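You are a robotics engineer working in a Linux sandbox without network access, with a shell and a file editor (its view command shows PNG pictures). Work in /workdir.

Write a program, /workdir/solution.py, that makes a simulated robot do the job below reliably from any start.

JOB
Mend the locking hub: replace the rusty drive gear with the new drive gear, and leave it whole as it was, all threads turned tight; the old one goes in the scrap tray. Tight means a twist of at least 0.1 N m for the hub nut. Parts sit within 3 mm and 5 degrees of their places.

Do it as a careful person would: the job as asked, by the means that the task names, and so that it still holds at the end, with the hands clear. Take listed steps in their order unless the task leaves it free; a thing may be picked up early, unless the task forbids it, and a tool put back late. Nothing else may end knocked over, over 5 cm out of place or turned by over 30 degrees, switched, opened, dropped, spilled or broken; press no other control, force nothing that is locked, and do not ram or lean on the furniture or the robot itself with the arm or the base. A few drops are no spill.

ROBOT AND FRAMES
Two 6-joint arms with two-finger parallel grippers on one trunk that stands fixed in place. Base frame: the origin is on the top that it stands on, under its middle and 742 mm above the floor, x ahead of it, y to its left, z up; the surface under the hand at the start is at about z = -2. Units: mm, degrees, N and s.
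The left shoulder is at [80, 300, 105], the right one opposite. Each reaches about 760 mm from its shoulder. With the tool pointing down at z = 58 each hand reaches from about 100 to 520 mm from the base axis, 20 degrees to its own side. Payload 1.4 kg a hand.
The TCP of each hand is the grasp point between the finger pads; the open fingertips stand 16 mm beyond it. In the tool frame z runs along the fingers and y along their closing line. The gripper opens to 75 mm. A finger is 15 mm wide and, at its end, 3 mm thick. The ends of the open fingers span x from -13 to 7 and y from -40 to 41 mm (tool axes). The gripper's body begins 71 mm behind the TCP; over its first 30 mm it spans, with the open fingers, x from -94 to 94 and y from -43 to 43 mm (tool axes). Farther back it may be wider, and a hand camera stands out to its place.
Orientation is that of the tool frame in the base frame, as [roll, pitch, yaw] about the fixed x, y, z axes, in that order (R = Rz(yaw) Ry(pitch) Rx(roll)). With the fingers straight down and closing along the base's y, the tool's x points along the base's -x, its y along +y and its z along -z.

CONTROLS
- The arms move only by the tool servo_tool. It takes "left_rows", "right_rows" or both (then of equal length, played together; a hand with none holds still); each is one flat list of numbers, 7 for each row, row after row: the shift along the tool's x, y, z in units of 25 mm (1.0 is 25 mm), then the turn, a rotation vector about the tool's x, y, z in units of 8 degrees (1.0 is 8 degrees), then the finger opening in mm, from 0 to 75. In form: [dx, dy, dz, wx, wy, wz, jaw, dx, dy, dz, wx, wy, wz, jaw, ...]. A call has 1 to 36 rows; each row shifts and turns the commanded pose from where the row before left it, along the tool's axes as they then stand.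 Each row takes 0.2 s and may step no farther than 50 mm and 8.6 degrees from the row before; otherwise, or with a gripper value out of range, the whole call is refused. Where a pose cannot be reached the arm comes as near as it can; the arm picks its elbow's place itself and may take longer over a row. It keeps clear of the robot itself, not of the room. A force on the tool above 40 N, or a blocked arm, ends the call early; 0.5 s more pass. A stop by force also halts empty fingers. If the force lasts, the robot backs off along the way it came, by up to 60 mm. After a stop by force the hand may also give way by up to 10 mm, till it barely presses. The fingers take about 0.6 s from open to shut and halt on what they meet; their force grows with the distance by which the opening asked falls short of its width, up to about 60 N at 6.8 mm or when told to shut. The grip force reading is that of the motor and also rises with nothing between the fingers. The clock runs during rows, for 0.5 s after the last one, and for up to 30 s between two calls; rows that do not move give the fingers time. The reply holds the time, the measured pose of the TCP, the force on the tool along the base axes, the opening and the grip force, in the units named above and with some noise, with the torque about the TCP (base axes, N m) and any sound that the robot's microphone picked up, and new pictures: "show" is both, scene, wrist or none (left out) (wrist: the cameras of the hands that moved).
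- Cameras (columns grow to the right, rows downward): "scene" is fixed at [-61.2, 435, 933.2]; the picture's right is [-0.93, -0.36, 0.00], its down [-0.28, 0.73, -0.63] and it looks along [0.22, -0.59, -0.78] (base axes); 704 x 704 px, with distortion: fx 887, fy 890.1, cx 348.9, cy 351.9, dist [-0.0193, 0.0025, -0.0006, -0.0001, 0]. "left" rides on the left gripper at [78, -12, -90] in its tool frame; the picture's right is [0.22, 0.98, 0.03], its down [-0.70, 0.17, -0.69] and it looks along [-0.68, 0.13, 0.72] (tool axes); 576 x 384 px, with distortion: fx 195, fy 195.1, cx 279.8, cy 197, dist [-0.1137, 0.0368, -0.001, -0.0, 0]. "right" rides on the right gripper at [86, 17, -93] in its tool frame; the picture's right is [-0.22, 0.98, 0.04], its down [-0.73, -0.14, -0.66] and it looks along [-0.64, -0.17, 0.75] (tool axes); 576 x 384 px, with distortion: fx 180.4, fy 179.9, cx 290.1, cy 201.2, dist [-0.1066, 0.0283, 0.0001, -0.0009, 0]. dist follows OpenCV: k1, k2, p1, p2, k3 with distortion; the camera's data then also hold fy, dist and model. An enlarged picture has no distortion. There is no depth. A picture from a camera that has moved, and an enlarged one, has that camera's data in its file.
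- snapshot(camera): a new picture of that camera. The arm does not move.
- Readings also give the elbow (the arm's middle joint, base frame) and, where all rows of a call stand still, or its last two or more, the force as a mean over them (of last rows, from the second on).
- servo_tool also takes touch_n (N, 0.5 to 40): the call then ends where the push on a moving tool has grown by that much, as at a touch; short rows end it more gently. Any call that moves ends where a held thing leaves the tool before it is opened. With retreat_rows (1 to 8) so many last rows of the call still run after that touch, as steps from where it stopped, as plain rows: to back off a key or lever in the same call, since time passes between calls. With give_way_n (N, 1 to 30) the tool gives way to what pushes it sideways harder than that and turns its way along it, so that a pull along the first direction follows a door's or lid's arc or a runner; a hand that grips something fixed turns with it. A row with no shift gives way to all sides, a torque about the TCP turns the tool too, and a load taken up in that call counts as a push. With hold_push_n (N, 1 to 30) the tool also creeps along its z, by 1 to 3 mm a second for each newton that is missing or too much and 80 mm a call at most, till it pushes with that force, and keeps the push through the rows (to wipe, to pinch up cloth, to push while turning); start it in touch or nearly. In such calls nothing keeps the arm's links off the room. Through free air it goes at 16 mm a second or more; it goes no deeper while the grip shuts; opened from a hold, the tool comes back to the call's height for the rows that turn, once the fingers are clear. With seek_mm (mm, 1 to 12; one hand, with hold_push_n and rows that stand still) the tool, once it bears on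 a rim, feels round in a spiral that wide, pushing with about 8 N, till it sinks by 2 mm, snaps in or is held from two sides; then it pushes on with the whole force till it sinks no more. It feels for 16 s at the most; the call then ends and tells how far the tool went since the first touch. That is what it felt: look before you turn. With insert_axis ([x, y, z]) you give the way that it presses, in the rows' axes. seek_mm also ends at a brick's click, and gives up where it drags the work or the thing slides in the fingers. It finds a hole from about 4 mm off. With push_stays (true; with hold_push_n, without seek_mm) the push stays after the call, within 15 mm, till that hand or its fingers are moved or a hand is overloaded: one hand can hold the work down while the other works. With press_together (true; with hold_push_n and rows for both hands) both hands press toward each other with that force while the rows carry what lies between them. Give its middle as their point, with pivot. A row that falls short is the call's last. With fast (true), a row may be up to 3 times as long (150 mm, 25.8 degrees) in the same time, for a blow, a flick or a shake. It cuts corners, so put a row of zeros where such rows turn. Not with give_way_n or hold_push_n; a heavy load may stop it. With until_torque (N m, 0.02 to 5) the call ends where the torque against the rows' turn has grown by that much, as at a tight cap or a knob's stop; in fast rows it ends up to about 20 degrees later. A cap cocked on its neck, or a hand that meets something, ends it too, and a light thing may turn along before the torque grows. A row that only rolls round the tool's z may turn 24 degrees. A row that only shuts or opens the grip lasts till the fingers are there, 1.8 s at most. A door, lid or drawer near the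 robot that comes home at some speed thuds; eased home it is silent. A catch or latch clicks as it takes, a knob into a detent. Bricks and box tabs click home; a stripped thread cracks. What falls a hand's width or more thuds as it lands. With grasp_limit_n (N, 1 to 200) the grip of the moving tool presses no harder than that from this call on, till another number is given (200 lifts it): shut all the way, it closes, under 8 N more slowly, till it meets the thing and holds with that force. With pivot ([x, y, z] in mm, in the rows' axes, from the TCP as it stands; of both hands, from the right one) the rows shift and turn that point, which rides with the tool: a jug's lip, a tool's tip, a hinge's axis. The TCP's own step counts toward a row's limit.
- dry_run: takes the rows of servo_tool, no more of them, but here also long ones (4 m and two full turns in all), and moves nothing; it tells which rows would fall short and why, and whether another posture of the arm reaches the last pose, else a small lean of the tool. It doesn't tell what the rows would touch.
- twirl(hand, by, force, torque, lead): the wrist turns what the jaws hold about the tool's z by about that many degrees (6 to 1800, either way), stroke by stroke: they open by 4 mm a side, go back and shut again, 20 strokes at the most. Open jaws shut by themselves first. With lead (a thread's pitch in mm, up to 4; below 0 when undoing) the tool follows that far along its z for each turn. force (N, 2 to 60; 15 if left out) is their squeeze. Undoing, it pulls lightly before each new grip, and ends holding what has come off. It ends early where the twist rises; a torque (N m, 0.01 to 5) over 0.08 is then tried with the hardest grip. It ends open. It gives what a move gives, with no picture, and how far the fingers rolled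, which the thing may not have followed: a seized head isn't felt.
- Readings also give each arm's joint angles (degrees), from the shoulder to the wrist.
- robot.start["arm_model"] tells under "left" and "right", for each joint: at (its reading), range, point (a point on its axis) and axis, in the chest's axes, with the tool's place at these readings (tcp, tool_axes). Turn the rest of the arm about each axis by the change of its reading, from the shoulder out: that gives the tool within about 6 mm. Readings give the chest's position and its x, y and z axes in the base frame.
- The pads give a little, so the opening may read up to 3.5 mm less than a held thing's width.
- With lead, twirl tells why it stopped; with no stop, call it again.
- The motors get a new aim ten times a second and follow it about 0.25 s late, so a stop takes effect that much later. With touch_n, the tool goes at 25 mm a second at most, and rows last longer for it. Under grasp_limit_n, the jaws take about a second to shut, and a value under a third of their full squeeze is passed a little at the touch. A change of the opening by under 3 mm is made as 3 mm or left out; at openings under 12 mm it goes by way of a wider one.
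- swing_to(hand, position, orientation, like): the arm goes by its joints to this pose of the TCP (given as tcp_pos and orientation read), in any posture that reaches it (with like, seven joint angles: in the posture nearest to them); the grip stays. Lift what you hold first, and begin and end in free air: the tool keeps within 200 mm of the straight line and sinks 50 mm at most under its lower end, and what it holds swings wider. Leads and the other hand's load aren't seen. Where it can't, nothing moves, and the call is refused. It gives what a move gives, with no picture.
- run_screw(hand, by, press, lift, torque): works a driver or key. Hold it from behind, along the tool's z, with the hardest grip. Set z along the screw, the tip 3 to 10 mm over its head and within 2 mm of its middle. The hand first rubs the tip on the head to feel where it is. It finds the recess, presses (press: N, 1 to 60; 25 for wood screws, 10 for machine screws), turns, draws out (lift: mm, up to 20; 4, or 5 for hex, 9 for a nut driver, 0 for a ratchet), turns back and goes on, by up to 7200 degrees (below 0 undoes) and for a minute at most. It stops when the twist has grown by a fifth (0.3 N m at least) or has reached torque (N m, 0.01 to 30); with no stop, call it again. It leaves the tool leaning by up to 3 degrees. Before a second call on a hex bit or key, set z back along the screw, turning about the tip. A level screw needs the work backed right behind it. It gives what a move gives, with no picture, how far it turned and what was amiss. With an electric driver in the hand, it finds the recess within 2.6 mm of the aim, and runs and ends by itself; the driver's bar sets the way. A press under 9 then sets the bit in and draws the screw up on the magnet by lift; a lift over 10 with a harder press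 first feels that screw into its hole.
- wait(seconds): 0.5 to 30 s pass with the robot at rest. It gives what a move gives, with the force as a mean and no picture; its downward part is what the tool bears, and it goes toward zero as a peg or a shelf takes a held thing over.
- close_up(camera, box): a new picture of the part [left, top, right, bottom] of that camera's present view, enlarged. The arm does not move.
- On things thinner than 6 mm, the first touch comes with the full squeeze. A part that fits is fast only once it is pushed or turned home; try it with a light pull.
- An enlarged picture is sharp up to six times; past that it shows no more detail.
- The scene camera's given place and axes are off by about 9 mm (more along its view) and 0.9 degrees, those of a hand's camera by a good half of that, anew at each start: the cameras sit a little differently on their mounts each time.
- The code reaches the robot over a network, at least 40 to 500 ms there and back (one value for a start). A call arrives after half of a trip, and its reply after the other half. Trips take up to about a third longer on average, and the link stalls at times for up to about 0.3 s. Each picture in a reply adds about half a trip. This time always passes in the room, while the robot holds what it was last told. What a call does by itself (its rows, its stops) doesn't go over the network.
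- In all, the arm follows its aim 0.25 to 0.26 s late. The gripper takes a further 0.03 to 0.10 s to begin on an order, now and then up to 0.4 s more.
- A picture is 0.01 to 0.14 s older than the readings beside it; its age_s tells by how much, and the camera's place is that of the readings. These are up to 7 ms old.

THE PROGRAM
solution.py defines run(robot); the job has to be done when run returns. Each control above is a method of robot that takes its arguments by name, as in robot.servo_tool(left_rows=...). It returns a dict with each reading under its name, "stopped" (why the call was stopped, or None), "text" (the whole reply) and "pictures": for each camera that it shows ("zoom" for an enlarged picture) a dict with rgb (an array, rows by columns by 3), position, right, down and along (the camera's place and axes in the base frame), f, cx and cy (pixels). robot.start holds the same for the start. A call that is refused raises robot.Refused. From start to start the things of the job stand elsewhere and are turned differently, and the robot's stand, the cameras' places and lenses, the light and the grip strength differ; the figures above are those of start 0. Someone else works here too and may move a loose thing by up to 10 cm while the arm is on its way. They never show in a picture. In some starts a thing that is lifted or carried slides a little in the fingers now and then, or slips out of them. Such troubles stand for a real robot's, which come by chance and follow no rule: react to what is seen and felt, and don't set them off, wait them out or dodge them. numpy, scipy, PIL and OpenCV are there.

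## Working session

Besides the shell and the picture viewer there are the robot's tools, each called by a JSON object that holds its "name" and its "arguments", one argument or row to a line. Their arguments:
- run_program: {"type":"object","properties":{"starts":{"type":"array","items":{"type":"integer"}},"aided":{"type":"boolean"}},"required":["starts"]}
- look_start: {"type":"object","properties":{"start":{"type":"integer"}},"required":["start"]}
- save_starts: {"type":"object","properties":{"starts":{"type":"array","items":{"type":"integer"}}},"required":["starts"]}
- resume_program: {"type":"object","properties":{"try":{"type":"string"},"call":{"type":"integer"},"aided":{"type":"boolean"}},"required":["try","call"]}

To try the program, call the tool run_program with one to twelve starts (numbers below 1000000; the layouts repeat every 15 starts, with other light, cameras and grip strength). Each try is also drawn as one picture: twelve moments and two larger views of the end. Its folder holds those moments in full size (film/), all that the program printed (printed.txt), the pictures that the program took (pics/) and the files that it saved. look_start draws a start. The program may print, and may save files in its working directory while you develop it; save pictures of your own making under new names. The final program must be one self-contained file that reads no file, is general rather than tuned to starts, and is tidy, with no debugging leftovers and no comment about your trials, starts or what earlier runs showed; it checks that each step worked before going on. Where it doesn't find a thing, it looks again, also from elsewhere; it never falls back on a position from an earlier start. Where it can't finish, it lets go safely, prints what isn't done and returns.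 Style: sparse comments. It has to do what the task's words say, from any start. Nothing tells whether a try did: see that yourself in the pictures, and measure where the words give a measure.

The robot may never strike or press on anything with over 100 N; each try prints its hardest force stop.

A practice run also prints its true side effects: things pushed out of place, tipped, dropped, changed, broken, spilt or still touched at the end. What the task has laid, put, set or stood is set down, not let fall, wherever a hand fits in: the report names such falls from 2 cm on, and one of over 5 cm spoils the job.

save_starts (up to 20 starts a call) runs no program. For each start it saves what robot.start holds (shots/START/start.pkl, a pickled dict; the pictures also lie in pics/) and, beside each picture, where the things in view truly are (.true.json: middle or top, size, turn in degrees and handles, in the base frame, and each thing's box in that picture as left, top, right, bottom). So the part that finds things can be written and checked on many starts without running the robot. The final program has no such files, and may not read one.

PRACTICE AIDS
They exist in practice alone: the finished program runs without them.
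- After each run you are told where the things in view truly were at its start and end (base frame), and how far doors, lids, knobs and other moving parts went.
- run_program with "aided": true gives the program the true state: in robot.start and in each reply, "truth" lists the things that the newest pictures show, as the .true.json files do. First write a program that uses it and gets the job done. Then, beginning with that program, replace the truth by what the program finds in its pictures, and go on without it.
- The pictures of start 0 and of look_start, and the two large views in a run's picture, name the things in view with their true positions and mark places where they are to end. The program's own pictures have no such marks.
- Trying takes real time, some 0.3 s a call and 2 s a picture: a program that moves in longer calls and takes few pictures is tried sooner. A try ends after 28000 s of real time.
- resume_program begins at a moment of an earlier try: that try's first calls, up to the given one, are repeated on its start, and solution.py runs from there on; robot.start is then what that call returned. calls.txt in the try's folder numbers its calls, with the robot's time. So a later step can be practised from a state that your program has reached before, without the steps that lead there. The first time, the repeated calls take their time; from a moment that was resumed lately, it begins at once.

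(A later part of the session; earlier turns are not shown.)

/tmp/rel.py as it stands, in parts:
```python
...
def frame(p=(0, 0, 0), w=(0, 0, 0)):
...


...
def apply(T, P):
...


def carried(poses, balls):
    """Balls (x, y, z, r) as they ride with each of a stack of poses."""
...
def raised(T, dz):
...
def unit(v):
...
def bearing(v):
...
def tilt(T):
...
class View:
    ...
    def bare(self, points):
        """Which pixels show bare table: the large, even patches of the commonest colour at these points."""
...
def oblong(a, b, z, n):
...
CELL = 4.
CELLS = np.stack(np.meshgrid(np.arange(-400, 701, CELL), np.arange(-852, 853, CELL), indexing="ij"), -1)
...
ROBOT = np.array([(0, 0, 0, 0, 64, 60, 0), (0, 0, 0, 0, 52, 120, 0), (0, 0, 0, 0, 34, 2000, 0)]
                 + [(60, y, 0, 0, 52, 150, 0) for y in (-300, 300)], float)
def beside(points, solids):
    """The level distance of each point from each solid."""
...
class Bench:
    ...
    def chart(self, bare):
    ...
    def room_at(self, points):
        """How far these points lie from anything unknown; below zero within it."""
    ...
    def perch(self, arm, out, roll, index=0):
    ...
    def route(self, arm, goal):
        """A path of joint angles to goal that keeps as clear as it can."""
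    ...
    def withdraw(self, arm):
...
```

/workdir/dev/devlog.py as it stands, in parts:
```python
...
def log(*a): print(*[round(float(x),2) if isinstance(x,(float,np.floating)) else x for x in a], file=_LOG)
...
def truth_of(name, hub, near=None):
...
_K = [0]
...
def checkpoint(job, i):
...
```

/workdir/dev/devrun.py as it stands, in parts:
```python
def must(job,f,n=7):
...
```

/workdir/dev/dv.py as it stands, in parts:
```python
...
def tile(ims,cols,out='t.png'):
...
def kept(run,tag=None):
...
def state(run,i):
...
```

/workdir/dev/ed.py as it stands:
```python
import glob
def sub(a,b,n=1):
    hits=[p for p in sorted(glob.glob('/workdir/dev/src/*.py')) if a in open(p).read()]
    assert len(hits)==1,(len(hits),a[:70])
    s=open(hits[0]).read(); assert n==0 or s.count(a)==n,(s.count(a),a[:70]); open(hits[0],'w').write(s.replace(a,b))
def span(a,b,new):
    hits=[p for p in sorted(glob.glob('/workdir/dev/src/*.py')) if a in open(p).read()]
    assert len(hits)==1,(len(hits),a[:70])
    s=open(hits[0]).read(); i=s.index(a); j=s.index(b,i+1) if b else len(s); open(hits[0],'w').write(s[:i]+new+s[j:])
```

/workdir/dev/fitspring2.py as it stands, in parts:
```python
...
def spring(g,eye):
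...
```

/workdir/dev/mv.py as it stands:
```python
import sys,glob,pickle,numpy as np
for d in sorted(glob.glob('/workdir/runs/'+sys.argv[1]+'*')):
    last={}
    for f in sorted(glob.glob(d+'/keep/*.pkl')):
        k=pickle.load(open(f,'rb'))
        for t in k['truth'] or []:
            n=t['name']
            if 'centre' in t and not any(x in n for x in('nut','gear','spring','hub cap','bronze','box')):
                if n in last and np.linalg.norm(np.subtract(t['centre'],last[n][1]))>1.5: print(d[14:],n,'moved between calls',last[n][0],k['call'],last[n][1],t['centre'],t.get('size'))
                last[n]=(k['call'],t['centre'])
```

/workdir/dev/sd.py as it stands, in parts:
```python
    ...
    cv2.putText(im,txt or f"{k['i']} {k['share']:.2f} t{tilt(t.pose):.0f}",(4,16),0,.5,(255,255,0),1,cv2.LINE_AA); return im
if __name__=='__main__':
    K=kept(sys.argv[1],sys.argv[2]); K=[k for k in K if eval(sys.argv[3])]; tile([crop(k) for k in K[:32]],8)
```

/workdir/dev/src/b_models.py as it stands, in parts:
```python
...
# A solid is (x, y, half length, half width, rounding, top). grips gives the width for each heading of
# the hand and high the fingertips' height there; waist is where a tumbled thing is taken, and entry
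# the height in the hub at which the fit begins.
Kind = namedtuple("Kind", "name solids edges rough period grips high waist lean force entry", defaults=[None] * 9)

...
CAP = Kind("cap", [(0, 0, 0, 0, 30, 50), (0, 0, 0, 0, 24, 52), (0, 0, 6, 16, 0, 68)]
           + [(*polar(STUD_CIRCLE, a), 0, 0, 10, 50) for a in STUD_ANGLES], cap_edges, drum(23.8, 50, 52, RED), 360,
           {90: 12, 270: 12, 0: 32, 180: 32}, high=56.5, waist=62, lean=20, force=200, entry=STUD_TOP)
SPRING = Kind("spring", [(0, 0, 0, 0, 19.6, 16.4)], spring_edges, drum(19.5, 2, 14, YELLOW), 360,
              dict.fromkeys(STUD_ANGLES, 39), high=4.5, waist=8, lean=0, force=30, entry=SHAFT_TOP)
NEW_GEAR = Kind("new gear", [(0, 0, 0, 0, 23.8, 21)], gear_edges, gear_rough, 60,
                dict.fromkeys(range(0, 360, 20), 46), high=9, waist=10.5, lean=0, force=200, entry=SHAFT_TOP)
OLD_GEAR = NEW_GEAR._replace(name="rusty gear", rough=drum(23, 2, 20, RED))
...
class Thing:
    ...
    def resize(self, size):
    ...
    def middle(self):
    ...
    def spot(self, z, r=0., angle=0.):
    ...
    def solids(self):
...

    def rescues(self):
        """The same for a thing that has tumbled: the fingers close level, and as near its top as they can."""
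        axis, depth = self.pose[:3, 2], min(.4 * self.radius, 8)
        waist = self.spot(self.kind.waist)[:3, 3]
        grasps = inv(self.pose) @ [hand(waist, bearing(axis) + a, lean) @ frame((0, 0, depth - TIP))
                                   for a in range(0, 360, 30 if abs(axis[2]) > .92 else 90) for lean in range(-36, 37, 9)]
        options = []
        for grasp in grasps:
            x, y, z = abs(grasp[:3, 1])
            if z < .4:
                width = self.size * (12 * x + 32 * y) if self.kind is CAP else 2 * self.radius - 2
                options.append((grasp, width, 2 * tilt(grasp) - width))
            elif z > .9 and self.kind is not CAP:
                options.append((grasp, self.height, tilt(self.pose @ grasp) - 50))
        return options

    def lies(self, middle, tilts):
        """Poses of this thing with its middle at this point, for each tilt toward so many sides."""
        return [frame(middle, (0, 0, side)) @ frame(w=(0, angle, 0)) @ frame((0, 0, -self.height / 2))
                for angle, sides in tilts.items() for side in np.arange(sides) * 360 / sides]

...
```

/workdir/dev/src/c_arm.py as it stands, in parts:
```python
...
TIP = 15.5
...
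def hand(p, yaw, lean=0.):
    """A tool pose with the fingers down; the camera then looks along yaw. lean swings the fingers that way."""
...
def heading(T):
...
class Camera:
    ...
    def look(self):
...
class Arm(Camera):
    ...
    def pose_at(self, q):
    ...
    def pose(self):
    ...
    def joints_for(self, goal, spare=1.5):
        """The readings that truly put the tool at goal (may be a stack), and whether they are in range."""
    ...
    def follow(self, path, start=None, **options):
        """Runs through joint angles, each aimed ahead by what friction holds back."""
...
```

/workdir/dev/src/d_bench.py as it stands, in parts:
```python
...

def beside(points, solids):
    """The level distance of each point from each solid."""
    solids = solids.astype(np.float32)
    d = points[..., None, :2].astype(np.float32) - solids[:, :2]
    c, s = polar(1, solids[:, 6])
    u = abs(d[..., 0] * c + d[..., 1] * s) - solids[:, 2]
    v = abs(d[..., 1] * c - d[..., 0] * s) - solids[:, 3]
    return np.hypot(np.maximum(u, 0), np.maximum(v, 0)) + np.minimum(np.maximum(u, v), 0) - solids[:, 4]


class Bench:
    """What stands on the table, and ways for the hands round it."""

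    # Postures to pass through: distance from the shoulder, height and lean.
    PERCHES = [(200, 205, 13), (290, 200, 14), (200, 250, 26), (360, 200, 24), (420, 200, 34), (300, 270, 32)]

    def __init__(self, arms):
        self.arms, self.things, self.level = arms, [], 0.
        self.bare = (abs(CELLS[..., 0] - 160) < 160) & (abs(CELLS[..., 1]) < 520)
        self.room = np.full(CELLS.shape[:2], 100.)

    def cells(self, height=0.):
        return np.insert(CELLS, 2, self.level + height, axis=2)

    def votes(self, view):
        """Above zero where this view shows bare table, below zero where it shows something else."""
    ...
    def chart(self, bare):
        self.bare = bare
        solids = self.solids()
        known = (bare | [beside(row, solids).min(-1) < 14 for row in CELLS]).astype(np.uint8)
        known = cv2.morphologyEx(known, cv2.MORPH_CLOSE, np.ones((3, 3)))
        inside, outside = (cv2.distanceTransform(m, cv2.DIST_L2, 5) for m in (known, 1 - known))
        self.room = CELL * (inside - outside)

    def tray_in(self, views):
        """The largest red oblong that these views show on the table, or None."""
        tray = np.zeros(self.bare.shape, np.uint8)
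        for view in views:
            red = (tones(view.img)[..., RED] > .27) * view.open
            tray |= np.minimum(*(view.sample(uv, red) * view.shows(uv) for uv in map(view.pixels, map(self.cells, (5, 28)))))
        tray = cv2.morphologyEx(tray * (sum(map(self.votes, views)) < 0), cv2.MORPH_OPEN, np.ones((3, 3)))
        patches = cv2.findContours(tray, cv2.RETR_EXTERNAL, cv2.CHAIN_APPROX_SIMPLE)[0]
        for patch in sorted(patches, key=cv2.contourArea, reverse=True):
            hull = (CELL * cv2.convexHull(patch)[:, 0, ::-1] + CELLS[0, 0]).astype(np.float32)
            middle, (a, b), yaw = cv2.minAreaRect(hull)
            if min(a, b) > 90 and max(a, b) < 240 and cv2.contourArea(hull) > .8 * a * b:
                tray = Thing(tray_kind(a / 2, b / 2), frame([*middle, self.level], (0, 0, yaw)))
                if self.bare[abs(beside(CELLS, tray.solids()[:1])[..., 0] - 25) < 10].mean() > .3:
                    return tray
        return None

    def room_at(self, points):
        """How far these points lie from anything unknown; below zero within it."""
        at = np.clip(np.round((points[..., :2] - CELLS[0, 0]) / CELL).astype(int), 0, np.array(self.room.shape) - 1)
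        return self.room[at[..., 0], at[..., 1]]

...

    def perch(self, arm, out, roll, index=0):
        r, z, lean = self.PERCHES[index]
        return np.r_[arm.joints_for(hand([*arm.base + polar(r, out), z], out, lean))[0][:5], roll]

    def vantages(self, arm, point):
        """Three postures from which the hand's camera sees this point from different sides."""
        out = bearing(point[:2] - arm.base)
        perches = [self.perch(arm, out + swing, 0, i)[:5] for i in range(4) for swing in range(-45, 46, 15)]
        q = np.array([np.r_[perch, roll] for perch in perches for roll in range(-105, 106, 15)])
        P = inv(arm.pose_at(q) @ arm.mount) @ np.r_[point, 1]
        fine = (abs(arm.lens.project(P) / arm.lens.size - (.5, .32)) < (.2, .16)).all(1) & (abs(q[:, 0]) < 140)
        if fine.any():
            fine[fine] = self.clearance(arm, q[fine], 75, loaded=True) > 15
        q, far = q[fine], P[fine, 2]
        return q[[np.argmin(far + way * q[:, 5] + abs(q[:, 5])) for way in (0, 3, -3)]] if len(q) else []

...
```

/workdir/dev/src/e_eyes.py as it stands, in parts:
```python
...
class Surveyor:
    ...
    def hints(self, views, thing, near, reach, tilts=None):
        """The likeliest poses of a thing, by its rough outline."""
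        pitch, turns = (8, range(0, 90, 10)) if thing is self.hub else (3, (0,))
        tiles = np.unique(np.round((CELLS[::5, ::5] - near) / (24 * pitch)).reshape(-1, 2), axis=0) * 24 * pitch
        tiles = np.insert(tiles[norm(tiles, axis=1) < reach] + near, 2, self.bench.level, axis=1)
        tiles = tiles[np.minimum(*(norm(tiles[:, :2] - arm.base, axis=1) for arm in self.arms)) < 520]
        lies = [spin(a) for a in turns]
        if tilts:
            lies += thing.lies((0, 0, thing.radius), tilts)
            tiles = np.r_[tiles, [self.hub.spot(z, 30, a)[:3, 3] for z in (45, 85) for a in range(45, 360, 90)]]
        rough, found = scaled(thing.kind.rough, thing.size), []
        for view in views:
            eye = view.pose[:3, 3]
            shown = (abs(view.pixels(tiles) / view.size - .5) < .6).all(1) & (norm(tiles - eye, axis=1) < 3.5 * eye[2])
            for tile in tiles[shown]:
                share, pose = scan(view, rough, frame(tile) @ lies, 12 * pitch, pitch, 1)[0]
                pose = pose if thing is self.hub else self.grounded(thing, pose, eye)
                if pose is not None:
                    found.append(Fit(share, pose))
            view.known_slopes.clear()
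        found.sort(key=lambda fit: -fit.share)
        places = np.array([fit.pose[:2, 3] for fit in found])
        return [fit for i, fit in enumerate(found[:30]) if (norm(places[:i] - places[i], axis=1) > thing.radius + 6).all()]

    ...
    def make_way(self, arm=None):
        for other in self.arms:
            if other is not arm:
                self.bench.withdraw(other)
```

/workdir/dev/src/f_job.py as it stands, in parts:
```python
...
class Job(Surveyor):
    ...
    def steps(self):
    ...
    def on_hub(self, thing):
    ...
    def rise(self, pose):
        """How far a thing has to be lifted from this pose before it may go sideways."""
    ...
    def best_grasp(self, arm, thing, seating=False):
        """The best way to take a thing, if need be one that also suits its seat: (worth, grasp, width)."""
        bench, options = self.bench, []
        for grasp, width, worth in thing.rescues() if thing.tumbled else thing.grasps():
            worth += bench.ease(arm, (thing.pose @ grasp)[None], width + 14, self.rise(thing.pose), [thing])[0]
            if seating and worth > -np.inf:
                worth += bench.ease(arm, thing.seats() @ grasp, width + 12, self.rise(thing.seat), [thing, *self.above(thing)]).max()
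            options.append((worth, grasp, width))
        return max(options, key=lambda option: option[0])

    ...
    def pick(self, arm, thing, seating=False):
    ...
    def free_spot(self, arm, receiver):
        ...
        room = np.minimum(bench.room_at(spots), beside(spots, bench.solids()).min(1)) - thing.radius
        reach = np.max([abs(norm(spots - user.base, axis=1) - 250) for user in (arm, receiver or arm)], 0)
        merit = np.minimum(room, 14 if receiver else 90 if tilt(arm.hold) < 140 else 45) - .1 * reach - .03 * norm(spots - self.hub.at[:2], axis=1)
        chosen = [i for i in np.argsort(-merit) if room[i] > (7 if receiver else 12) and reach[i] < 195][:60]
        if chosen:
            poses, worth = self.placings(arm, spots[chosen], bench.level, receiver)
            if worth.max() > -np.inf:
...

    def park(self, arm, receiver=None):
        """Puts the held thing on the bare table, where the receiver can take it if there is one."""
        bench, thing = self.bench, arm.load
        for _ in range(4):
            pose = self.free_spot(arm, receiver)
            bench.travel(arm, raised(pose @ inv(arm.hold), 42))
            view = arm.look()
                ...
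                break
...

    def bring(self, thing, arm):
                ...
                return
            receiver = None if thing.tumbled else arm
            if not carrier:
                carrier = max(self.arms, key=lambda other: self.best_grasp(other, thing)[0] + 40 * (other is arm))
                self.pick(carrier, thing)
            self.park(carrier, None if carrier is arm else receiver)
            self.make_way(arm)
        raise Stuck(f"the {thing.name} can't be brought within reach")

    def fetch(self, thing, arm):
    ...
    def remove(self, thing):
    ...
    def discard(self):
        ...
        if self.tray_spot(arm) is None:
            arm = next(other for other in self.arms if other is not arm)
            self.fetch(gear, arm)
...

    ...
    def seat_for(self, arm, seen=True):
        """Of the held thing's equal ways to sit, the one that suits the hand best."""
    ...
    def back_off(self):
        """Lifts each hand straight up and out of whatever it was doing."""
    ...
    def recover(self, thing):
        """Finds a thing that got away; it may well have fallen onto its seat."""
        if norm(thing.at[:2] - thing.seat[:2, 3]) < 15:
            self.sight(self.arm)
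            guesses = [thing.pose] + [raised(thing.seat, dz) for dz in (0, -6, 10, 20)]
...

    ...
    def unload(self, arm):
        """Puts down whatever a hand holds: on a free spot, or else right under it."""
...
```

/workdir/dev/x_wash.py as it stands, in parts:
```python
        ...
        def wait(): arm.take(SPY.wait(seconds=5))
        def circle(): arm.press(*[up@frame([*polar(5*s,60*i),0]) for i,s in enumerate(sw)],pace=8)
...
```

```bash
cd /workdir/runs && for s in 5 13; do echo == $s; grep -v '^   #' 033_start$s/log.txt | grep -v '^behold\|^fingers\|^refit\|^  ' | head -24 | cut -c1-160 | uniq; done; cd ../dev; cat > mp.py <<'E'
from dv import *
def mapim(job,k=2,x0=-120,x1=600,y0=-700,y1=700,marks=()):
    b=job.bench; im=np.where(b.bare[...,None],(200,200,200),(60,60,60)).astype(np.uint8); im[(b.room>0)&~b.bare]=(130,130,130)
    S=b.solids(); ins=np.array([beside(r,S).min(-1)<0 for r in CELLS]); im[ins]=(200,90,40)
    for p,c in marks: i=((np.array(p[:2])-CELLS[0,0])/CELL).round().astype(int); cv2.circle(im,(int(i[1]),int(i[0])),1,c,-1)
    i0,j0=((np.array([x0,y0])-CELLS[0,0])/CELL).astype(int); i1,j1=((np.array([x1,y1])-CELLS[0,0])/CELL).astype(int)
    return cv2.resize(im[i0:i1,j0:j1][::-1,::-1],None,fx=k,fy=k,interpolation=cv2.INTER_NEAREST)
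def leaf(run):
    for k in kept(run):
        for t in k['truth'] or []:
            if t['name']=='leaflet': return t
def leafmarks(t):
    T=frame(t['centre'],(0,0,t['yaw'])); return [(p,(0,0,255)) for p in apply(T,oblong(t['size'][0]/2,t['size'][1]/2,0,14)[:,:3])]
if __name__=='__main__':
    ims=[]
    for a in sys.argv[1:]:
        run,i=a.split(':'); t=leaf(run); im=mapim(state(run,i),1.7,marks=leafmarks(t) if t else ()); cv2.putText(im,run,(4,16),0,.5,(0,255,255),1); ims.append(im)
    tile(ims,3)
E
python3 mp.py 033_start5:1 033_start13:1 033_start12:8 033_start14:3 033_start2:8 033_start7:8
```

```text
== 5
=== step 0 begins after call 0 cpu 0 rss 129
tray [ 310.98 -521.32   -6.68] 41.99 [185.82 129.04]
discern new gear right 0.18 [ 157.96 -186.6   115.42] [ 168.8  -177.31  114.57] 0.37 ('T', [146.0, 47.0, 0.0], -63.0, 0)
discern new gear right 0.17 [ 204.7  -153.62  111.42] [ 198.01 -151.66  110.39] 89.34 ('T', [146.0, 47.0, 0.0], -63.0, 0)
discern new gear right 0.2 [ 232.18 -147.65  115.42] [ 227.43 -150.86  116.98] 90.25 ('T', [146.0, 47.0, 0.0], -63.0, 0)
discern new gear right 0.19 [ 183.41 -180.25  113.42] [ 189.94 -168.25  110.47] 0.71 ('T', [146.0, 47.0, 0.0], -63.0, 0)
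discern new gear right 0.24 [ 229.14 -145.55  117.42] [ 225.89 -143.59  112.38] 90.57 ('T', [146.0, 47.0, 0.0], -63.0, 0)
discern new gear right 0.19 [ 177.45 -123.04  115.42] [ 190.13 -134.46  112.62] 0.56 ('T', [146.0, 47.0, 0.0], -63.0, 0)
discern new gear scene 0.11 [232.3  -56.71  22.75] [223.14 -51.49  22.75] 0.43 ('T', [146.0, 47.0, 0.0], -63.0, 0)
discern new gear scene 0.16 [ 147.75 -144.15   94.75] [ 155.7  -138.54   95.28] 1.57 ('T', [146.0, 47.0, 0.0], -63.0, 0)
discern new gear scene 0.15 [ 198.16 -117.58   96.75] [ 185.11 -125.48   95.79] 0.38 ('T', [146.0, 47.0, 0.0], -63.0, 0)
discern new gear right 0.1 [  96.18 -151.46   22.85] [  97.98 -138.53   22.96] 0.14 ('T', [146.0, 47.0, 0.0], -63.0, 0)
discern new gear right 0.18 [ 168.49 -190.82  130.75] [ 165.51 -181.77  130.89] 92.9 ('T', [146.0, 47.0, 0.0], -63.0, 0)
discern new gear right 0.16 [ 158.41 -120.24  130.75] [ 148.59 -129.95  129.79] 0.11 ('T', [146.0, 47.0, 0.0], -63.0, 0)
discern new gear right 0.23 [ 230.39 -146.15  115.42] [ 229.9  -146.65  116.73] 90.28 ('T', [146.0, 47.0, 0.0], -63.0, 0)
discern new gear right 0.14 [140.55 -85.87  34.75] [141.34 -89.86  32.73] 0.6 ('T', [146.0, 47.0, 0.0], -63.0, 0)
discern new gear right 0.14 [ 182.83 -212.31   62.85] [ 170.98 -213.07   63.48] 0.49 ('T', [146.0, 47.0, 0.0], -63.0, 0)
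discern new gear right 0.13 [ 269.8  -150.49   34.85] [ 260.38 -159.95   33.51] 0.19 ('T', [146.0, 47.0, 0.0], -63.0, 0)
discern new gear right 0.19 [ 175.7  -121.13  115.42] [ 179.54 -133.66  112.44] 0.57 ('T', [146.0, 47.0, 0.0], -63.0, 0)
discern new gear right 0.16 [ 153.72 -219.01   34.85] [ 151.96 -216.32   34.79] 0.36 ('T', [146.0, 47.0, 0.0], -63.0, 0)
discern new gear right 0.22 [ 182.04 -140.46  134.75] [ 188.54 -143.42  136.23] 87.77 ('T', [146.0, 47.0, 0.0], -63.0, 0)
discern new gear right 0.23 [ 265.45 -188.33   22.85] [ 268.77 -201.99   23.64] 91.55 ('T', [146.0, 47.0, 0.0], -63.0, 0)
discern new gear scene 0.11 [231.51 -57.89  22.75] [221.36 -56.32  22.74] 0.19 ('T', [146.0, 47.0, 0.0], -63.0, 0)
discern new gear scene 0.12 [  17.01 -260.77   34.75] [   8.17 -268.9    35.01] 1.11 ('T', [146.0, 47.0, 0.0], -63.0, 0)
== 13
=== step 0 begins after call 0 cpu 0 rss 129
tray [ 233.13 -360.02    3.42] 17.35 [183.98 139.59]
discern new gear left 0.88 [130.   120.    13.31] [132.88 114.55   6.71] 0.29 ('T', [137.0, 112.0, 10.0], -106.0, 0)
=== step 1 begins after call 65 cpu 20 rss 270
inspect new gear left 0.66 [ 1.76  0.58  2.64  0.18  0.02 -0.23]
inspect new gear left 0.62 [-0.36 -0.1   0.7   0.09 -0.18  0.26]
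picked new gear 42.8 43.32
inspect new gear left 0.59 [-0.14  0.11  0.56  0.39  0.18 -0.01]
TROUBLE Stuck('there is no room to put the new gear down') [('bring', 1505), ('park', 1482), ('free_spot', 1476)]
Traceback (most recent call last):
<run_path>.Stuck: there is no room to put the new gear down

=== step GIVEUP
park new gear [140.  60.] 0
inspect new gear left 0.59 [ 0.01 -0.04  0.04 -0.02  0.02 -0.  ]
lowered -3.19
inspect new gear left 0.66 [-0.36 -0.1  -0.54 -0.02 -0.19  0.04]
```

View /workdir/dev/t.png

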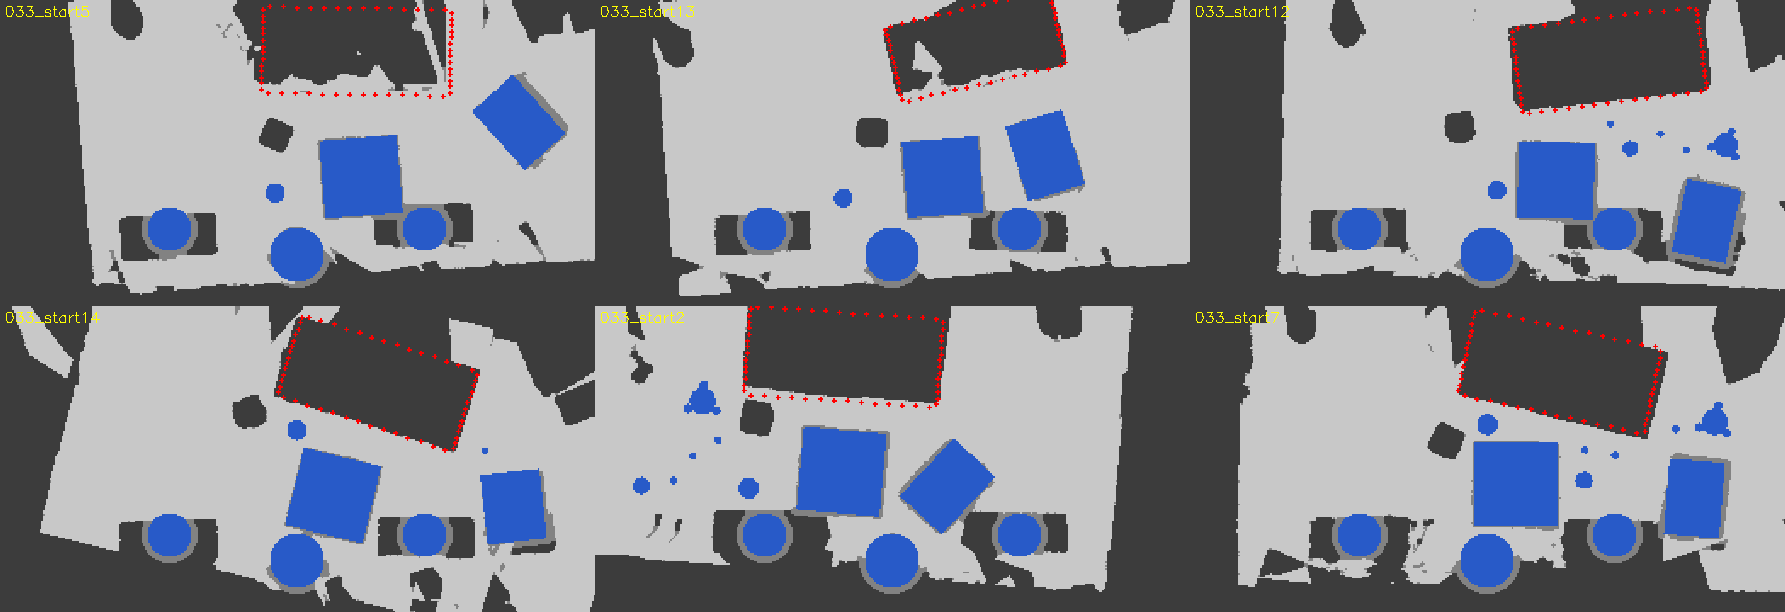

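```bash
cd /workdir/runs && cat > ../dev/lg <<'E'
#!/usr/bin/env python3
import sys,re
run,a,b=sys.argv[1],int(sys.argv[2]),int(sys.argv[3]); n=0; brief=len(sys.argv)>4
for l in open(f'/workdir/runs/{run}/log.txt'):
    m=re.match(r'   #(\d+)',l)
    if m: n=int(m[1])
    if a<=n<=b and '#miss' not in l and not (brief and m): print(re.sub(r' T=\S+| t=\d+|grasp_=','',l.strip())[:170])
E
chmod +x ../dev/lg; ../dev/lg 033_start12 430 449; echo; ../dev/lg 033_start14 180 191; echo; ../dev/lg 033_start7 775 785
```

```text
#430 se r 1 30 p=243.2,-337.0,15.7 o=179.4,-1.5,175.2 F=-1.1,-0.1,1.0 j=36.0 g=29.1
picked spring 36.0 36.87
#431 se r 9  p=243.9,-338.1,58.5 o=179.4,-1.5,175.0 F=0.2,1.1,-1.0 j=36.0 g=29.2
inspect spring right 0.4 [ 0.54  0.1   1.49 -0.19  0.08 -0.06]
FETCHED spring
#433 se r 7  p=252.4,-224.0,136.8 o=177.9,4.9,-179.6 F=0.6,0.0,-1.1 j=42.0 g=0.0
DROP spring [ 260.5  -220.07  128.85] hub [ 175.09 -162.32    1.63] ('T', [335.0, -320.0, 5.0], -64.0, 180)
=== step 194 begins after call 434 cpu 43 rss 261
#435 se r 5  p=241.2,-225.2,201.8 o=179.6,11.8,-158.0 F=0.1,-0.2,-0.5 j=75.0 g=0.0
discern spring right 0.76 [ 342.31 -318.88    8.44] [ 341.67 -317.5     8.98] 0.47 ('T', [335.0, -320.0, 5.0], -64.0, 180)
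#438 se r 14  p=333.7,-316.3,65.9 o=179.2,-0.7,152.1 F=-0.5,-0.5,1.5 j=51.0 g=0.1
inspect spring right 0.66 [ 3.3   3.4  -2.43  0.68 -0.31 -0.28]
#440 se r 5  p=332.0,-321.1,34.9 o=179.5,-1.3,151.5 F=-1.5,-0.4,2.1 j=51.0 g=0.1
#441 se r 2  p=331.6,-322.0,30.7 o=-179.7,-1.9,151.7 F=-0.4,-0.1,2.8 j=51.0 g=0.1
#442 se r 2  p=332.0,-321.7,30.7 o=-179.8,-1.8,151.7 F=-1.1,-0.8,-1.3 j=51.0 g=0.0
inspect spring right 0.56 [-0.38 -0.86  0.11  0.13 -0.16  0.13]
#444 se r 3  p=333.0,-320.4,20.2 o=180.0,-1.2,151.8 F=-1.1,-0.2,1.6 j=51.0 g=0.0
#445 se r 2  p=333.4,-320.3,16.5 o=-179.9,-1.3,151.8 F=-1.5,-0.3,1.7 j=51.0 g=0.1
#446 se r 1 30 p=331.6,-320.2,12.7 o=-179.6,-1.7,151.9 F=-0.7,-0.3,2.4 j=35.7 g=29.6
picked spring 35.7 36.87
#447 se r 9  p=332.7,-320.8,56.3 o=-179.7,-1.9,151.8 F=0.4,0.0,0.5 j=35.7 g=28.8
inspect spring right 0.55 [-0.31  0.44  3.6  -0.21  0.09  0.33]
FETCHED spring
#449 se r 36  p=189.4,-132.4,186.4 o=-172.9,4.2,-55.3 F=0.2,0.7,1.6 j=41.7 g=0.0 !!  heard: thud

#180 se r 4  p=275.8,-198.5,29.5 o=178.4,37.8,-99.8 F=0.4,-0.3,0.4 j=28.8 g=0.0
inspect nut right 0.58 [ 0.18 -0.17  0.11 -1.37 -0.1   0.1 ]
#182 se r 3  p=274.4,-197.7,13.2 o=178.3,38.3,-100.3 F=-0.6,-0.9,3.5 j=28.8 g=0.0
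#183 se r 2  p=274.6,-197.9,13.2 o=177.8,38.7,-100.8 F=-0.3,1.0,1.0 j=28.8 g=0.0
#184 se r 2  p=274.7,-197.5,13.2 o=178.0,38.4,-100.6 F=-0.3,-0.2,0.5 j=28.8 g=0.2
#185 se r 1 40 p=276.0,-198.1,13.4 o=178.2,38.2,-100.3 F=0.5,-0.4,0.5 j=16.0 g=31.8
picked nut 16.0 15.14
#186 se r 9  p=275.3,-199.0,55.2 o=178.1,38.2,-100.5 F=0.2,-0.4,-1.3 j=16.0 g=32.6
inspect nut right 0.63 [-0.07  0.41 -0.4   0.69  2.07  0.14]
#188 se r 36  p=331.2,-437.1,112.3 o=161.3,-18.1,113.9 F=-1.0,1.4,-0.5 j=16.0 g=32.7
#189 se r 11  p=320.3,-515.5,57.4 o=-178.3,-37.2,58.1 F=-0.4,0.9,0.5 j=16.0 g=32.8
park nut [ 318.81 -506.4 ] 0
inspect nut right 0.55 [ 0.19 -0.42 -0.78 -0.29 -0.36 -2.76]

#775 se r 3  p=59.6,67.7,21.5 o=177.4,-27.2,-162.2 F=-0.2,-0.1,0.2 j=61.0 g=0.0
#776 se r 1 200 p=59.5,67.7,21.2 o=177.4,-27.2,-162.2 F=0.2,-0.1,0.7 j=47.2 g=51.8
picked new gear 47.2 47.37
#777 se r 9  p=60.6,68.4,57.1 o=178.0,-27.4,-162.3 F=0.6,0.0,-1.8 j=47.2 g=51.7
#778 se r 2  p=59.9,68.6,62.5 o=177.6,-26.8,-162.0 F=-0.2,0.5,-2.4 j=47.2 g=52.0
inspect new gear right 0.82 [-0.19 -0.41  0.45 -0.45  0.71  0.09]
FETCHED new gear
#780 se r 21  p=189.5,-63.5,149.9 o=177.5,-27.3,162.1 F=-0.5,-0.4,0.7 j=53.1 g=0.2 !!  heard: thud
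DROP new gear [180.14 -69.13 138.44] hub [179.32 -67.23  -0.23] ('T', [353.0, -53.0, 6.0], -154.0, 0)
=== step 331 begins after call 781 cpu 176 rss 249
behold right 0.88 0.87 [-5.49 -1.48  0.2  -0.04  0.7  -0.18]
inspect new gear right 0.14 [  3.38  -1.44   2.46   0.14   0.25 -31.26]
inspect new gear right 0.23 [ 0.64 -2.48 -0.09 -0.51  0.07 -9.15]
inspect new gear right 0.21 [-0.87 -2.85 -0.95 -0.07 -0.06  0.7 ]
inspect new gear right 0.2 [-0.63  3.7   0.34  0.11 -0.09 -8.86]
inspect new gear right 0.17 [ -1.19   1.64  -0.26   0.24   0.12 -30.55]
```

```bash
cd /workdir/dev && cp -r src src_033 && python3 - <<'E'
from ed import *
# terraces
sub('''class Bench:
''','''def apart(side, above):
    """The distance from the nearest of some upright prisms, given the level and the upward one from each."""
    return (np.hypot(np.maximum(side, 0), np.maximum(above, 0)) + np.minimum(np.maximum(side, above), 0)).min(-1)


class Bench:
''')
sub('''(300, 270, 32)]
''','''(300, 270, 32)]
    # Anything unknown is taken to rise steeply from its near side, in terraces at these depths.
    TERRACES = np.arange(0, 140, 8)
''')
sub('''        self.room = np.full(CELLS.shape[:2], 100.)
''','''        self.room = np.full(self.bare.shape + self.TERRACES.shape, 100, np.float16)
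''')
span('''        inside, outside = (cv2.distanceTransform''','''
    def tray_in''','''        behind, depth = known == 0, 0
        for back in np.arange(0, self.TERRACES[-1] + CELL, CELL):
            behind &= known[cell_of(CELLS - back * unit(CELLS))] == 0
            depth += CELL * behind
        within = lambda mask: CELL * cv2.distanceTransform(mask.astype(np.uint8), cv2.DIST_L2, 5).clip(0, 200)
        self.room = np.stack([(within(depth <= d) - within(depth > d)).astype(np.float16) for d in self.TERRACES], -1)
''')
sub('''def beside(points, solids):''','''def cell_of(points):
    at = np.clip(np.round((points[..., :2] - CELLS[0, 0]) / CELL).astype(int), 0, np.array(CELLS.shape[:2]) - 1)
    return at[..., 0], at[..., 1]


def beside(points, solids):''')
span('''        at = np.clip(np.round((points[..., :2] - CELLS[0, 0]) / CELL).astype(int), 0, np.array(self.room.shape) - 1)''','''    def perch(self''','''        return self.room[..., 0][cell_of(points)].astype(float)

    def solids(self, skip=()):
        skip = [*skip] + [arm.load for arm in self.arms]
        return np.vstack([ROBOT] + [thing.solids() for thing in self.things if thing not in skip and not thing.lost])

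    def leeway(self, balls):
        """The gap to anything unknown, which is shunned but not barred, as it may well be flat."""
        above = balls[..., 2:3] - self.level - 32 - 1.9 * self.TERRACES
        return (apart(self.room[cell_of(balls)], above) - balls[..., 3]).min(-1)

    def clearance(self, arm, q, jaw=None, skip=(), under_way=False):
        """The least gap round the hand at each of a stack of joint angles."""
        balls = arm.balls(q, jaw)
        if under_way and arm.load:
            hull = apply(arm.hold, arm.load.hull(-1))
            balls = np.concatenate([balls, carried(arm.pose_at(q), np.insert(hull, 3, 2, axis=1))], 1)
        solids = self.solids(skip)
        gaps = apart(beside(balls, solids), balls[..., 2:3] - solids[:, 5])
        if under_way:
            other = self.other(arm)
            far = other.balls(other.q[None])[0]
            far = np.vstack([far[far[:, 3] > 5], [*other.pose[:3, 3], 55]])
            to_other = (norm(balls[..., None, :3] - far[:, :3], axis=-1) - far[:, 3] - 20).min(-1)
            gaps = np.min([gaps, to_other, balls[..., 2] - self.level], 0)
        gaps = np.minimum((gaps - balls[..., 3]).min(-1), np.maximum(self.leeway(balls), 3.5))
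        wrist = arm.pose_at(q) @ (-30, 0, -100, 1)
        return np.minimum(gaps, norm(wrist[:, :2] - arm.base, axis=1) - 136)

    def other(self, arm):
        return self.arms[arm is self.arms[0]]

    def ease(self, arm, tools, jaw, rise, skip=(), wary=False):
        """How well the hand fits at each of these poses and on its way down to them; -inf where it doesn't."""
        (low, fine), (high, also) = (arm.joints_for(raised(tools, dz), spare) for dz, spare in ((0, 3), (rise, .5)))
        worth, fine = np.full(len(tools), -np.inf), fine & also
        if fine.any():
            gaps = np.minimum(*(self.clearance(arm, q[fine], jaw, skip) for q in (low, high)))
            stretch = np.maximum(abs(norm(tools[fine, :2, 3] - arm.base, axis=1) - 250), 50)
            balls = arm.balls(low[fine], jaw)
            into, over = np.maximum([-self.leeway(balls), (balls[..., 3] - self.room_at(balls)).max(-1)], 0)
            cost = .05 * abs(low[fine, 5]) + .12 * stretch + 5 * into + .15 * over
            worth[fine] = np.where((gaps > .8) & (into * wary < 3), 10 * np.clip(gaps, 0, 30) ** .5 - cost, -np.inf)
        return worth

''')
sub('loaded=True','under_way=True',2)
sub('arm = next(other for other in self.arms if other is not arm)','arm = self.bench.other(arm)')
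# grasps
span('''        bench, options = self.bench, []
        for grasp, width, worth in''','''            if seating and worth''','''        bench, options, loose = self.bench, [], not self.on_hub(thing)
        grasps = thing.rescues() if thing.tumbled else thing.grasps() + thing.rescues() * (loose and not seating)
        for grasp, width, worth in grasps:
            worth += bench.ease(arm, (thing.pose @ grasp)[None], width + 14, self.rise(thing.pose), [thing], seating and loose)[0]
''')
span('''    def rescues(self):''','''    def lies(''','''    def rescues(self):
        """The same for a thing that has tumbled or is hemmed in: the fingers close level, from any side."""
        kind, axis, options = self.kind, self.pose[:3, 2], []
        headings = bearing(axis) + np.arange(0, 360, 30 if abs(axis[2]) > .85 else 90)
        tools = [hand(self.spot(kind.waist)[:3, 3], a, lean) for a in headings for lean in range(-36, 37, 9)]
        for grasp in inv(self.pose) @ tools @ frame((0, 0, min(.4 * self.radius, 6) - TIP)):
            x, y, z = abs(grasp[:3, 1])
            if z < .4:
                width = self.size * (12 * x + 32 * y) if kind is CAP else 2 * self.radius - 2
                merit = 2 * min(tilt(grasp), 150) + .3 * tilt(grasp) - width - 400
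                options.append((grasp, width, merit))
                if kind.wall and tilt(grasp) > 160:
                    options.append((grasp @ frame((0, self.radius - kind.wall / 2, 0)), kind.wall, merit - 40))
            elif z > .9 and kind is not CAP:
                options.append((grasp, self.height, tilt(self.pose @ grasp) - 450))
        return options

''')
sub('''# the hand and high the fingertips' height there; waist is where a tumbled thing is taken, and entry
# the height in the hub at which the fit begins.
Kind = namedtuple("Kind", "name solids edges rough period grips high waist lean force entry", defaults=[None] * 9)''','''# the hand and high the fingertips' height there; waist is where a tumbled thing is taken, wall a ring's
# thickness, and entry the height in the hub at which the fit begins.
Kind = namedtuple("Kind", "name solids edges rough period grips high waist wall lean force entry", defaults=[None] * 10)''')
sub('waist=8, lean=0','waist=8, wall=3, lean=0')
sub('waist=10.5, lean=0','waist=11.5, wall=8, lean=0')
sub('''            receiver = None if thing.tumbled else arm
            if not carrier:
                carrier = max(self.arms, key=lambda other: self.best_grasp(other, thing)[0] + 40 * (other is arm))
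                self.pick(carrier, thing)
            self.park(carrier, None if carrier is arm else receiver)
''','''            if not carrier:
                carrier = max(self.arms, key=lambda other: self.best_grasp(other, thing)[0] + 40 * (other is arm))
                self.pick(carrier, thing)
            self.park(carrier, carrier if tilt(carrier.hold) < 140 else arm)
''')
sub('''        reach = np.max([abs(norm(spots - user.base, axis=1) - 250) for user in (arm, receiver or arm)], 0)
        merit = np.minimum(room, 14 if receiver else 90 if tilt(arm.hold) < 140 else 45) - .1 * reach - .03 * norm(spots - self.hub.at[:2], axis=1)
        chosen = [i for i in np.argsort(-merit) if room[i] > (7 if receiver else 12) and reach[i] < 195][:60]
        if chosen:
            poses, worth''','''        reach = np.max([abs(norm(spots - user.base, axis=1) - 250) for user in (arm, receiver)], 0)
        ample = 14 if receiver is not arm else 90 if tilt(arm.hold) < 140 else 45
        merit = np.minimum(room, ample) - .1 * reach - .03 * norm(spots - self.hub.at[:2], axis=1)
        ranked = [i for i in np.argsort(-merit) if room[i] > min(ample / 2, 12) and reach[i] < 195]
        for chosen in filter(None, (ranked[:60], ranked[60:500:4])):
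            poses, worth''')
sub('''pose = self.free_spot(arm, receiver)''','''pose = self.free_spot(arm, receiver or arm)''')
sub('''where the receiver can take it if there is one.''','''where this hand or the receiver can take it.''')
sub('''        if norm(thing.at[:2] - thing.seat[:2, 3]) < 15:
            self.sight''','''        if norm(self.arm.pose[:2, 3] - thing.seat[:2, 3]) < 20:
            self.sight''')
sub('''                if pose is not None:
                    found.append''','''                if pose is not None and (tilts or pose[2, 3] < self.bench.level + 3):
                    found.append''')
sub('''        for other in self.arms:
            if other is not arm:
                self.bench.withdraw(other)''','''        for other in [self.bench.other(arm)] if arm else self.arms:
            self.bench.withdraw(other)''')
E
cat > m6.py <<'E'
from dv import *
for d in sorted(glob.glob('/workdir/runs/03[23]_*')):
    run=d.split('/')[-1]
    if not os.path.exists(d+'/state1.pkl'): continue
    job=state(run,1); job.bench.things.remove(job.new); t=time.time(); job.bench.chart(job.bench.bare); t=time.time()-t
    K=kept(run,'look')[:13]; views=[K[-1]['v']]+[k['v'] for k in K[:-1]]
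    tr=[t['centre'] for k in kept(run) for t in k['truth'] if 'new drive' in t['name']][0]
    H=job.hints(views,job.new,(100,0),900)[:4]
    print(run,f'{t:.2f}',[(round(float(h.share),2),int(norm(h.pose[:2,3]-tr[:2]))) for h in H])
E
python3 m6.py
```

```text
032_start0 0.33 [(0.39, 2), (0.25, 522), (0.23, 384), (0.21, 471)]
032_start1 0.24 [(0.48, 11), (0.14, 70), (0.12, 288), (0.12, 540)]
032_start11 0.27 [(0.36, 7), (0.18, 292), (0.17, 93), (0.14, 260)]
032_start12 0.40 [(0.44, 5), (0.18, 494), (0.17, 498), (0.17, 512)]
032_start13 0.23 [(0.41, 8), (0.24, 506), (0.2, 561), (0.18, 668)]
032_start4 0.23 [(0.36, 7), (0.25, 559), (0.22, 450), (0.22, 518)]
032_start5 0.24 [(0.26, 13), (0.2, 501), (0.18, 388), (0.17, 458)]
032_start6 0.23 [(0.39, 1), (0.21, 656), (0.19, 128), (0.18, 220)]
032_start8 0.23 [(0.41, 9), (0.19, 603), (0.16, 499), (0.15, 226)]
032_start9 0.24 [(0.29, 15), (0.17, 426), (0.16, 545), (0.16, 407)]
033_start10 0.25 [(0.39, 3), (0.2, 640), (0.17, 69), (0.15, 620)]
033_start12 0.24 [(0.43, 5), (0.2, 492), (0.15, 242), (0.15, 194)]
033_start13 0.25 [(0.38, 4), (0.28, 506), (0.19, 561), (0.17, 289)]
033_start14 0.27 [(0.38, 6), (0.28, 500), (0.24, 470), (0.21, 352)]
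033_start2 0.41 [(0.52, 13), (0.16, 449), (0.15, 353), (0.14, 721)]
033_start3 0.26 [(0.43, 7), (0.21, 534), (0.21, 648), (0.19, 616)]
033_start5 0.25 [(0.23, 13), (0.2, 388), (0.19, 500), (0.18, 126)]
033_start7 0.24 [(0.38, 1), (0.25, 528), (0.24, 613), (0.21, 499)]
```

```bash
cd /workdir/dev && cat > m7.py <<'E'
from dv import *
def load(run,i):
    job=state(run,i); job.bench.chart(job.bench.bare); return job
def show(job,thing,tag):
    for arm in job.arms:
        for seating in (True,False):
            if seating and (arm is not job.arm or thing.tumbled): continue
            t=time.time(); w,g,wd=job.best_grasp(arm,thing,seating); T=thing.pose@g
            print(tag,arm.side,seating,round(w,1),'head',round(float(heading(T))),'tilt',round(180-tilt(T)),'rel',round(tilt(g)),'width',round(wd,1),f'{time.time()-t:.1f}s')
            if w>-np.inf and not seating:
                arm.load,arm.hold,arm.opening=thing,inv(g),wd; t=time.time()
                try: P=job.free_spot(arm,arm if tilt(arm.hold)<140 else job.arm); print('   →',P[:3,3],round(tilt(P)),f'{time.time()-t:.1f}s')
                except Stuck as e: print('  ',e)
                arm.load=None
job=load('033_start13',1); show(job,job.new,'13 new')
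job=load('033_start5',1); show(job,job.new,'5 new')
job=load('033_start3',1); show(job,job.new,'3 new')
job=load('033_start3',8); show(job,job.new,'3 new later');job.spring.pose=frame((366,-137,job.bench.level),(0,0,35)); show(job,job.spring,'3 spring')
job=load('033_start10',8); job.new.pose=frame(job.hub.at+(10,-45,56),(10,0,0)); show(job,job.new,'10 new')
job=load('033_start7',8); show(job,job.new,'7 new later'); job.cap.pose=frame((322,-120,23),(0,0,200))@frame(w=(0,100,0))@frame((0,0,-34)); show(job,job.cap,'7 cap')
E
python3 m7.py
```

```text
13 new left False -3.2 head -46 tilt 0 rel 180 width 43.3 0.7s
   → [140.    48.     3.42] 0 2.2s
13 new right True 3.6 head 14 tilt 0 rel 180 width 43.3 0.3s
13 new right False -14.6 head 14 tilt 0 rel 180 width 43.3 0.6s
   → [ 272.   -492.      3.42] 0 2.2s
5 new left False -4.6 head -81 tilt 0 rel 180 width 44.2 0.6s
   → [152.    12.    -6.68] 0 2.2s
5 new right True 13.8 head 119 tilt 0 rel 180 width 44.2 0.2s
5 new right False -4.6 head 79 tilt 0 rel 180 width 44.2 0.5s
   → [ 296.   -336.     -6.68] 0 2.3s
3 new left False -58.4 head -100 tilt 25 rel 155 width 49.4 0.8s
   → [308.    24.     0.27] 0 2.0s
3 new right True -inf head 20 tilt 0 rel 180 width 49.4 0.2s
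3 new right False -inf head 20 tilt 0 rel 180 width 49.4 0.6s
3 new later left False -22.6 head -72 tilt 0 rel 180 width 49.4 0.6s
   → [ 92.   120.     0.27] 0 2.0s
3 new later right True -4.5 head 88 tilt 0 rel 180 width 49.4 0.2s
3 new later right False -18.1 head 128 tilt 0 rel 180 width 49.4 0.5s
   → [ 260.   -552.      0.27] 0 2.0s
3 spring left False -93.4 head 0 tilt 27 rel 153 width 40.1 1.2s
   → [140.   108.     0.27] 0 0.5s
3 spring right True -inf head 35 tilt 0 rel 180 width 41.9 0.0s
3 spring right False -32.4 head 35 tilt 25 rel 155 width 41.9 0.4s
   → [ 404.   -276.      0.27] 0 0.6s
10 new left False -79.8 head -90 tilt 0 rel 170 width 46.8 0.4s
   → [260.   -24.    -4.29] 0 2.1s
10 new right False -83.7 head 90 tilt 0 rel 170 width 46.8 0.4s
   → [140.   -84.    -4.29] 0 2.1s
7 new later left False -33.1 head -149 tilt 0 rel 180 width 47.4 0.6s
   → [140.    96.    -1.26] 0 2.2s
7 new later right True -34.0 head 31 tilt 0 rel 180 width 47.4 0.2s
7 new later right False -48.9 head 51 tilt 0 rel 180 width 47.4 0.6s
   → [ 128.   -624.     -1.26] 0 2.0s
7 cap left False -174.4 head 20 tilt 36 rel 116 width 32.9 0.1s
   → [311.63 304.03  20.69] 28 0.4s
7 cap right False -189.4 head 20 tilt 18 rel 98 width 32.9 0.0s
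   → [ 165.14 -634.5    32.37] 46 0.3s
```

```bash
cd /workdir/dev && cat > x_drop.py <<'E'
import random
_rnd=random.Random()
def drop(job,arm,goal):
    path=job.bench.route(arm,arm.joints_for(goal)[0]); k=_rnd.randrange(0,max(1,len(path)-2)); thing=arm.load
    if k>25: arm.follow(path[:k-5]); path=path[k-5:]; k=5
    real=arm.robot
    class R:
        def servo_tool(s,**o):
            r=o[arm.side+'_rows']
            for i in range(k,len(r)//7): r[7*i+6]=min(75,arm.width+6)
            return real.servo_tool(**o)
    arm.robot=R()
    try: arm.follow(path[:k+4])
    except Stuck: pass
    arm.robot=real
    arm.load=None; thing.lost=True; SPY.wait(seconds=3); job.scene.look(); log('DROP',thing.name,thing.middle.round(),'hub',job.hub.at,truth_of(thing.name,job.hub,np.r_[thing.middle[:2],-500]))
def drills(job,thing,n):
    for i in range(n):
        arm=job.arm
        must(job,lambda:job.fetch(thing,arm),4); log('FETCHED',thing.name)
        drop(job,arm,raised(job.seat_for(arm)@inv(arm.hold),job.rise(thing.seat)))
        checkpoint(job,100+_K[0])
        job.back_off()
    must(job,lambda:job.remove(thing),4); log('PARKED',thing.name)
def extra(job):
    st=job.steps(); k=int(abs(SPY.start['left_tcp_pos'][0]+SPY.start['right_tcp_pos'][2])*10+.5)%4==0; log('MODE',k)
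    if k: return drills(job,job.nuts[0],12)
    for i in (3,4,5,6,7): must(job,st[i][1])
    checkpoint(job,8)
    for t,n in ((job.spring,3),(job.cap,3),(job.new,3)):
        try: drills(job,t,n)
        except Stuck as e:
            log('GAVE UP',t.name,e); job.back_off()
            if job.arm.load: job.unload(job.arm)
            if t.lost: job.bench.things.remove(t); t.pose=frame((900,0,0))
E
cat > ds <<'E'
#!/bin/bash
python3 /workdir/dev/mv.py $1; for d in /workdir/runs/$1*; do echo == $d; grep -h '^MODE\|^DROP\|^FETCHED\|^PARKED\|^GAVE\|^TROUBLE\|GIVEUP' $d/log.txt | sed 's/hub \[.*\] (.T., /→/; s/hub \[.*//; s/TROUBLE Stuck//; s/ \[(.*//; s/FETCHED.*/ok/; s/\.0//g; s/\.\([] ]\)/\1/g; s/  */ /g' | uniq -c | sed 's/^ *1 //; s/^ *//' | cut -c1-100 | tr '\n' ';' ; echo; done
E
chmod +x ds; ./mk None 3
```

```text
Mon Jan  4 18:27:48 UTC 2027
```

{"name": "run_program", "arguments": {
  "starts": [3],
  "aided": true
}}

```text
start 3: the program ran to its end; ended at 325 s after 166 calls; force stops 0; side effects: none; picture: runs/034_start3/film.png
truly, at the start (base frame, mm): new drive gear middle [-31.0, 105.0, 8.0], turned -101.0 degrees; hub cap middle [173.0, -36.0, 92.0], turned -80.0 degrees; hub nut middle [204.0, -31.0, 117.0], turned 115.0 degrees; hub nut middle [139.0, -7.0, 117.0], turned 3.0 degrees; hub nut middle [151.0, -75.0, 116.0], turned 11.0 degrees; scrap top [267.0, -374.0, 0.0], turned -35.0 degrees; scrap tray middle [267.0, -374.0, 10.0], turned -35.0 degrees; washer rest middle [237.0, 207.0, 10.0], turned -111.0 degrees; brake cleaner can middle [455.0, 524.0, 95.0], turned -26.0 degrees; brake cleaner can cap middle [455.0, 524.0, 188.0], turned -26.0 degrees; leaflet middle [471.0, 7.0, 127.0], turned -76.0 degrees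; wheel studs box middle [656.0, -433.0, 21.0], turned -66.0 degrees
truly, at the end (base frame, mm): new drive gear middle [316.0, 21.0, 8.0], turned -49.0 degrees; hub cap middle [173.0, -36.0, 92.0], turned -80.0 degrees; hub nut middle [293.0, -184.0, 2.0], turned 176.0 degrees; hub nut middle [139.0, -7.0, 117.0], turned 3.0 degrees; hub nut middle [151.0, -75.0, 116.0], turned 11.0 degrees; scrap top [267.0, -374.0, 0.0], turned -35.0 degrees; scrap tray middle [267.0, -374.0, 10.0], turned -35.0 degrees; brake cleaner can cap middle [455.0, 524.0, 188.0], turned -26.0 degrees; leaflet middle [471.0, 7.0, 127.0], turned -76.0 degrees; washer rest middle [237.0, 207.0, 10.0], turned -111.0 degrees; brake cleaner can middle [455.0, 524.0, 95.0], turned -26.0 degrees; wheel studs box middle [656.0, -433.0, 21.0], turned -66.0 degrees
```

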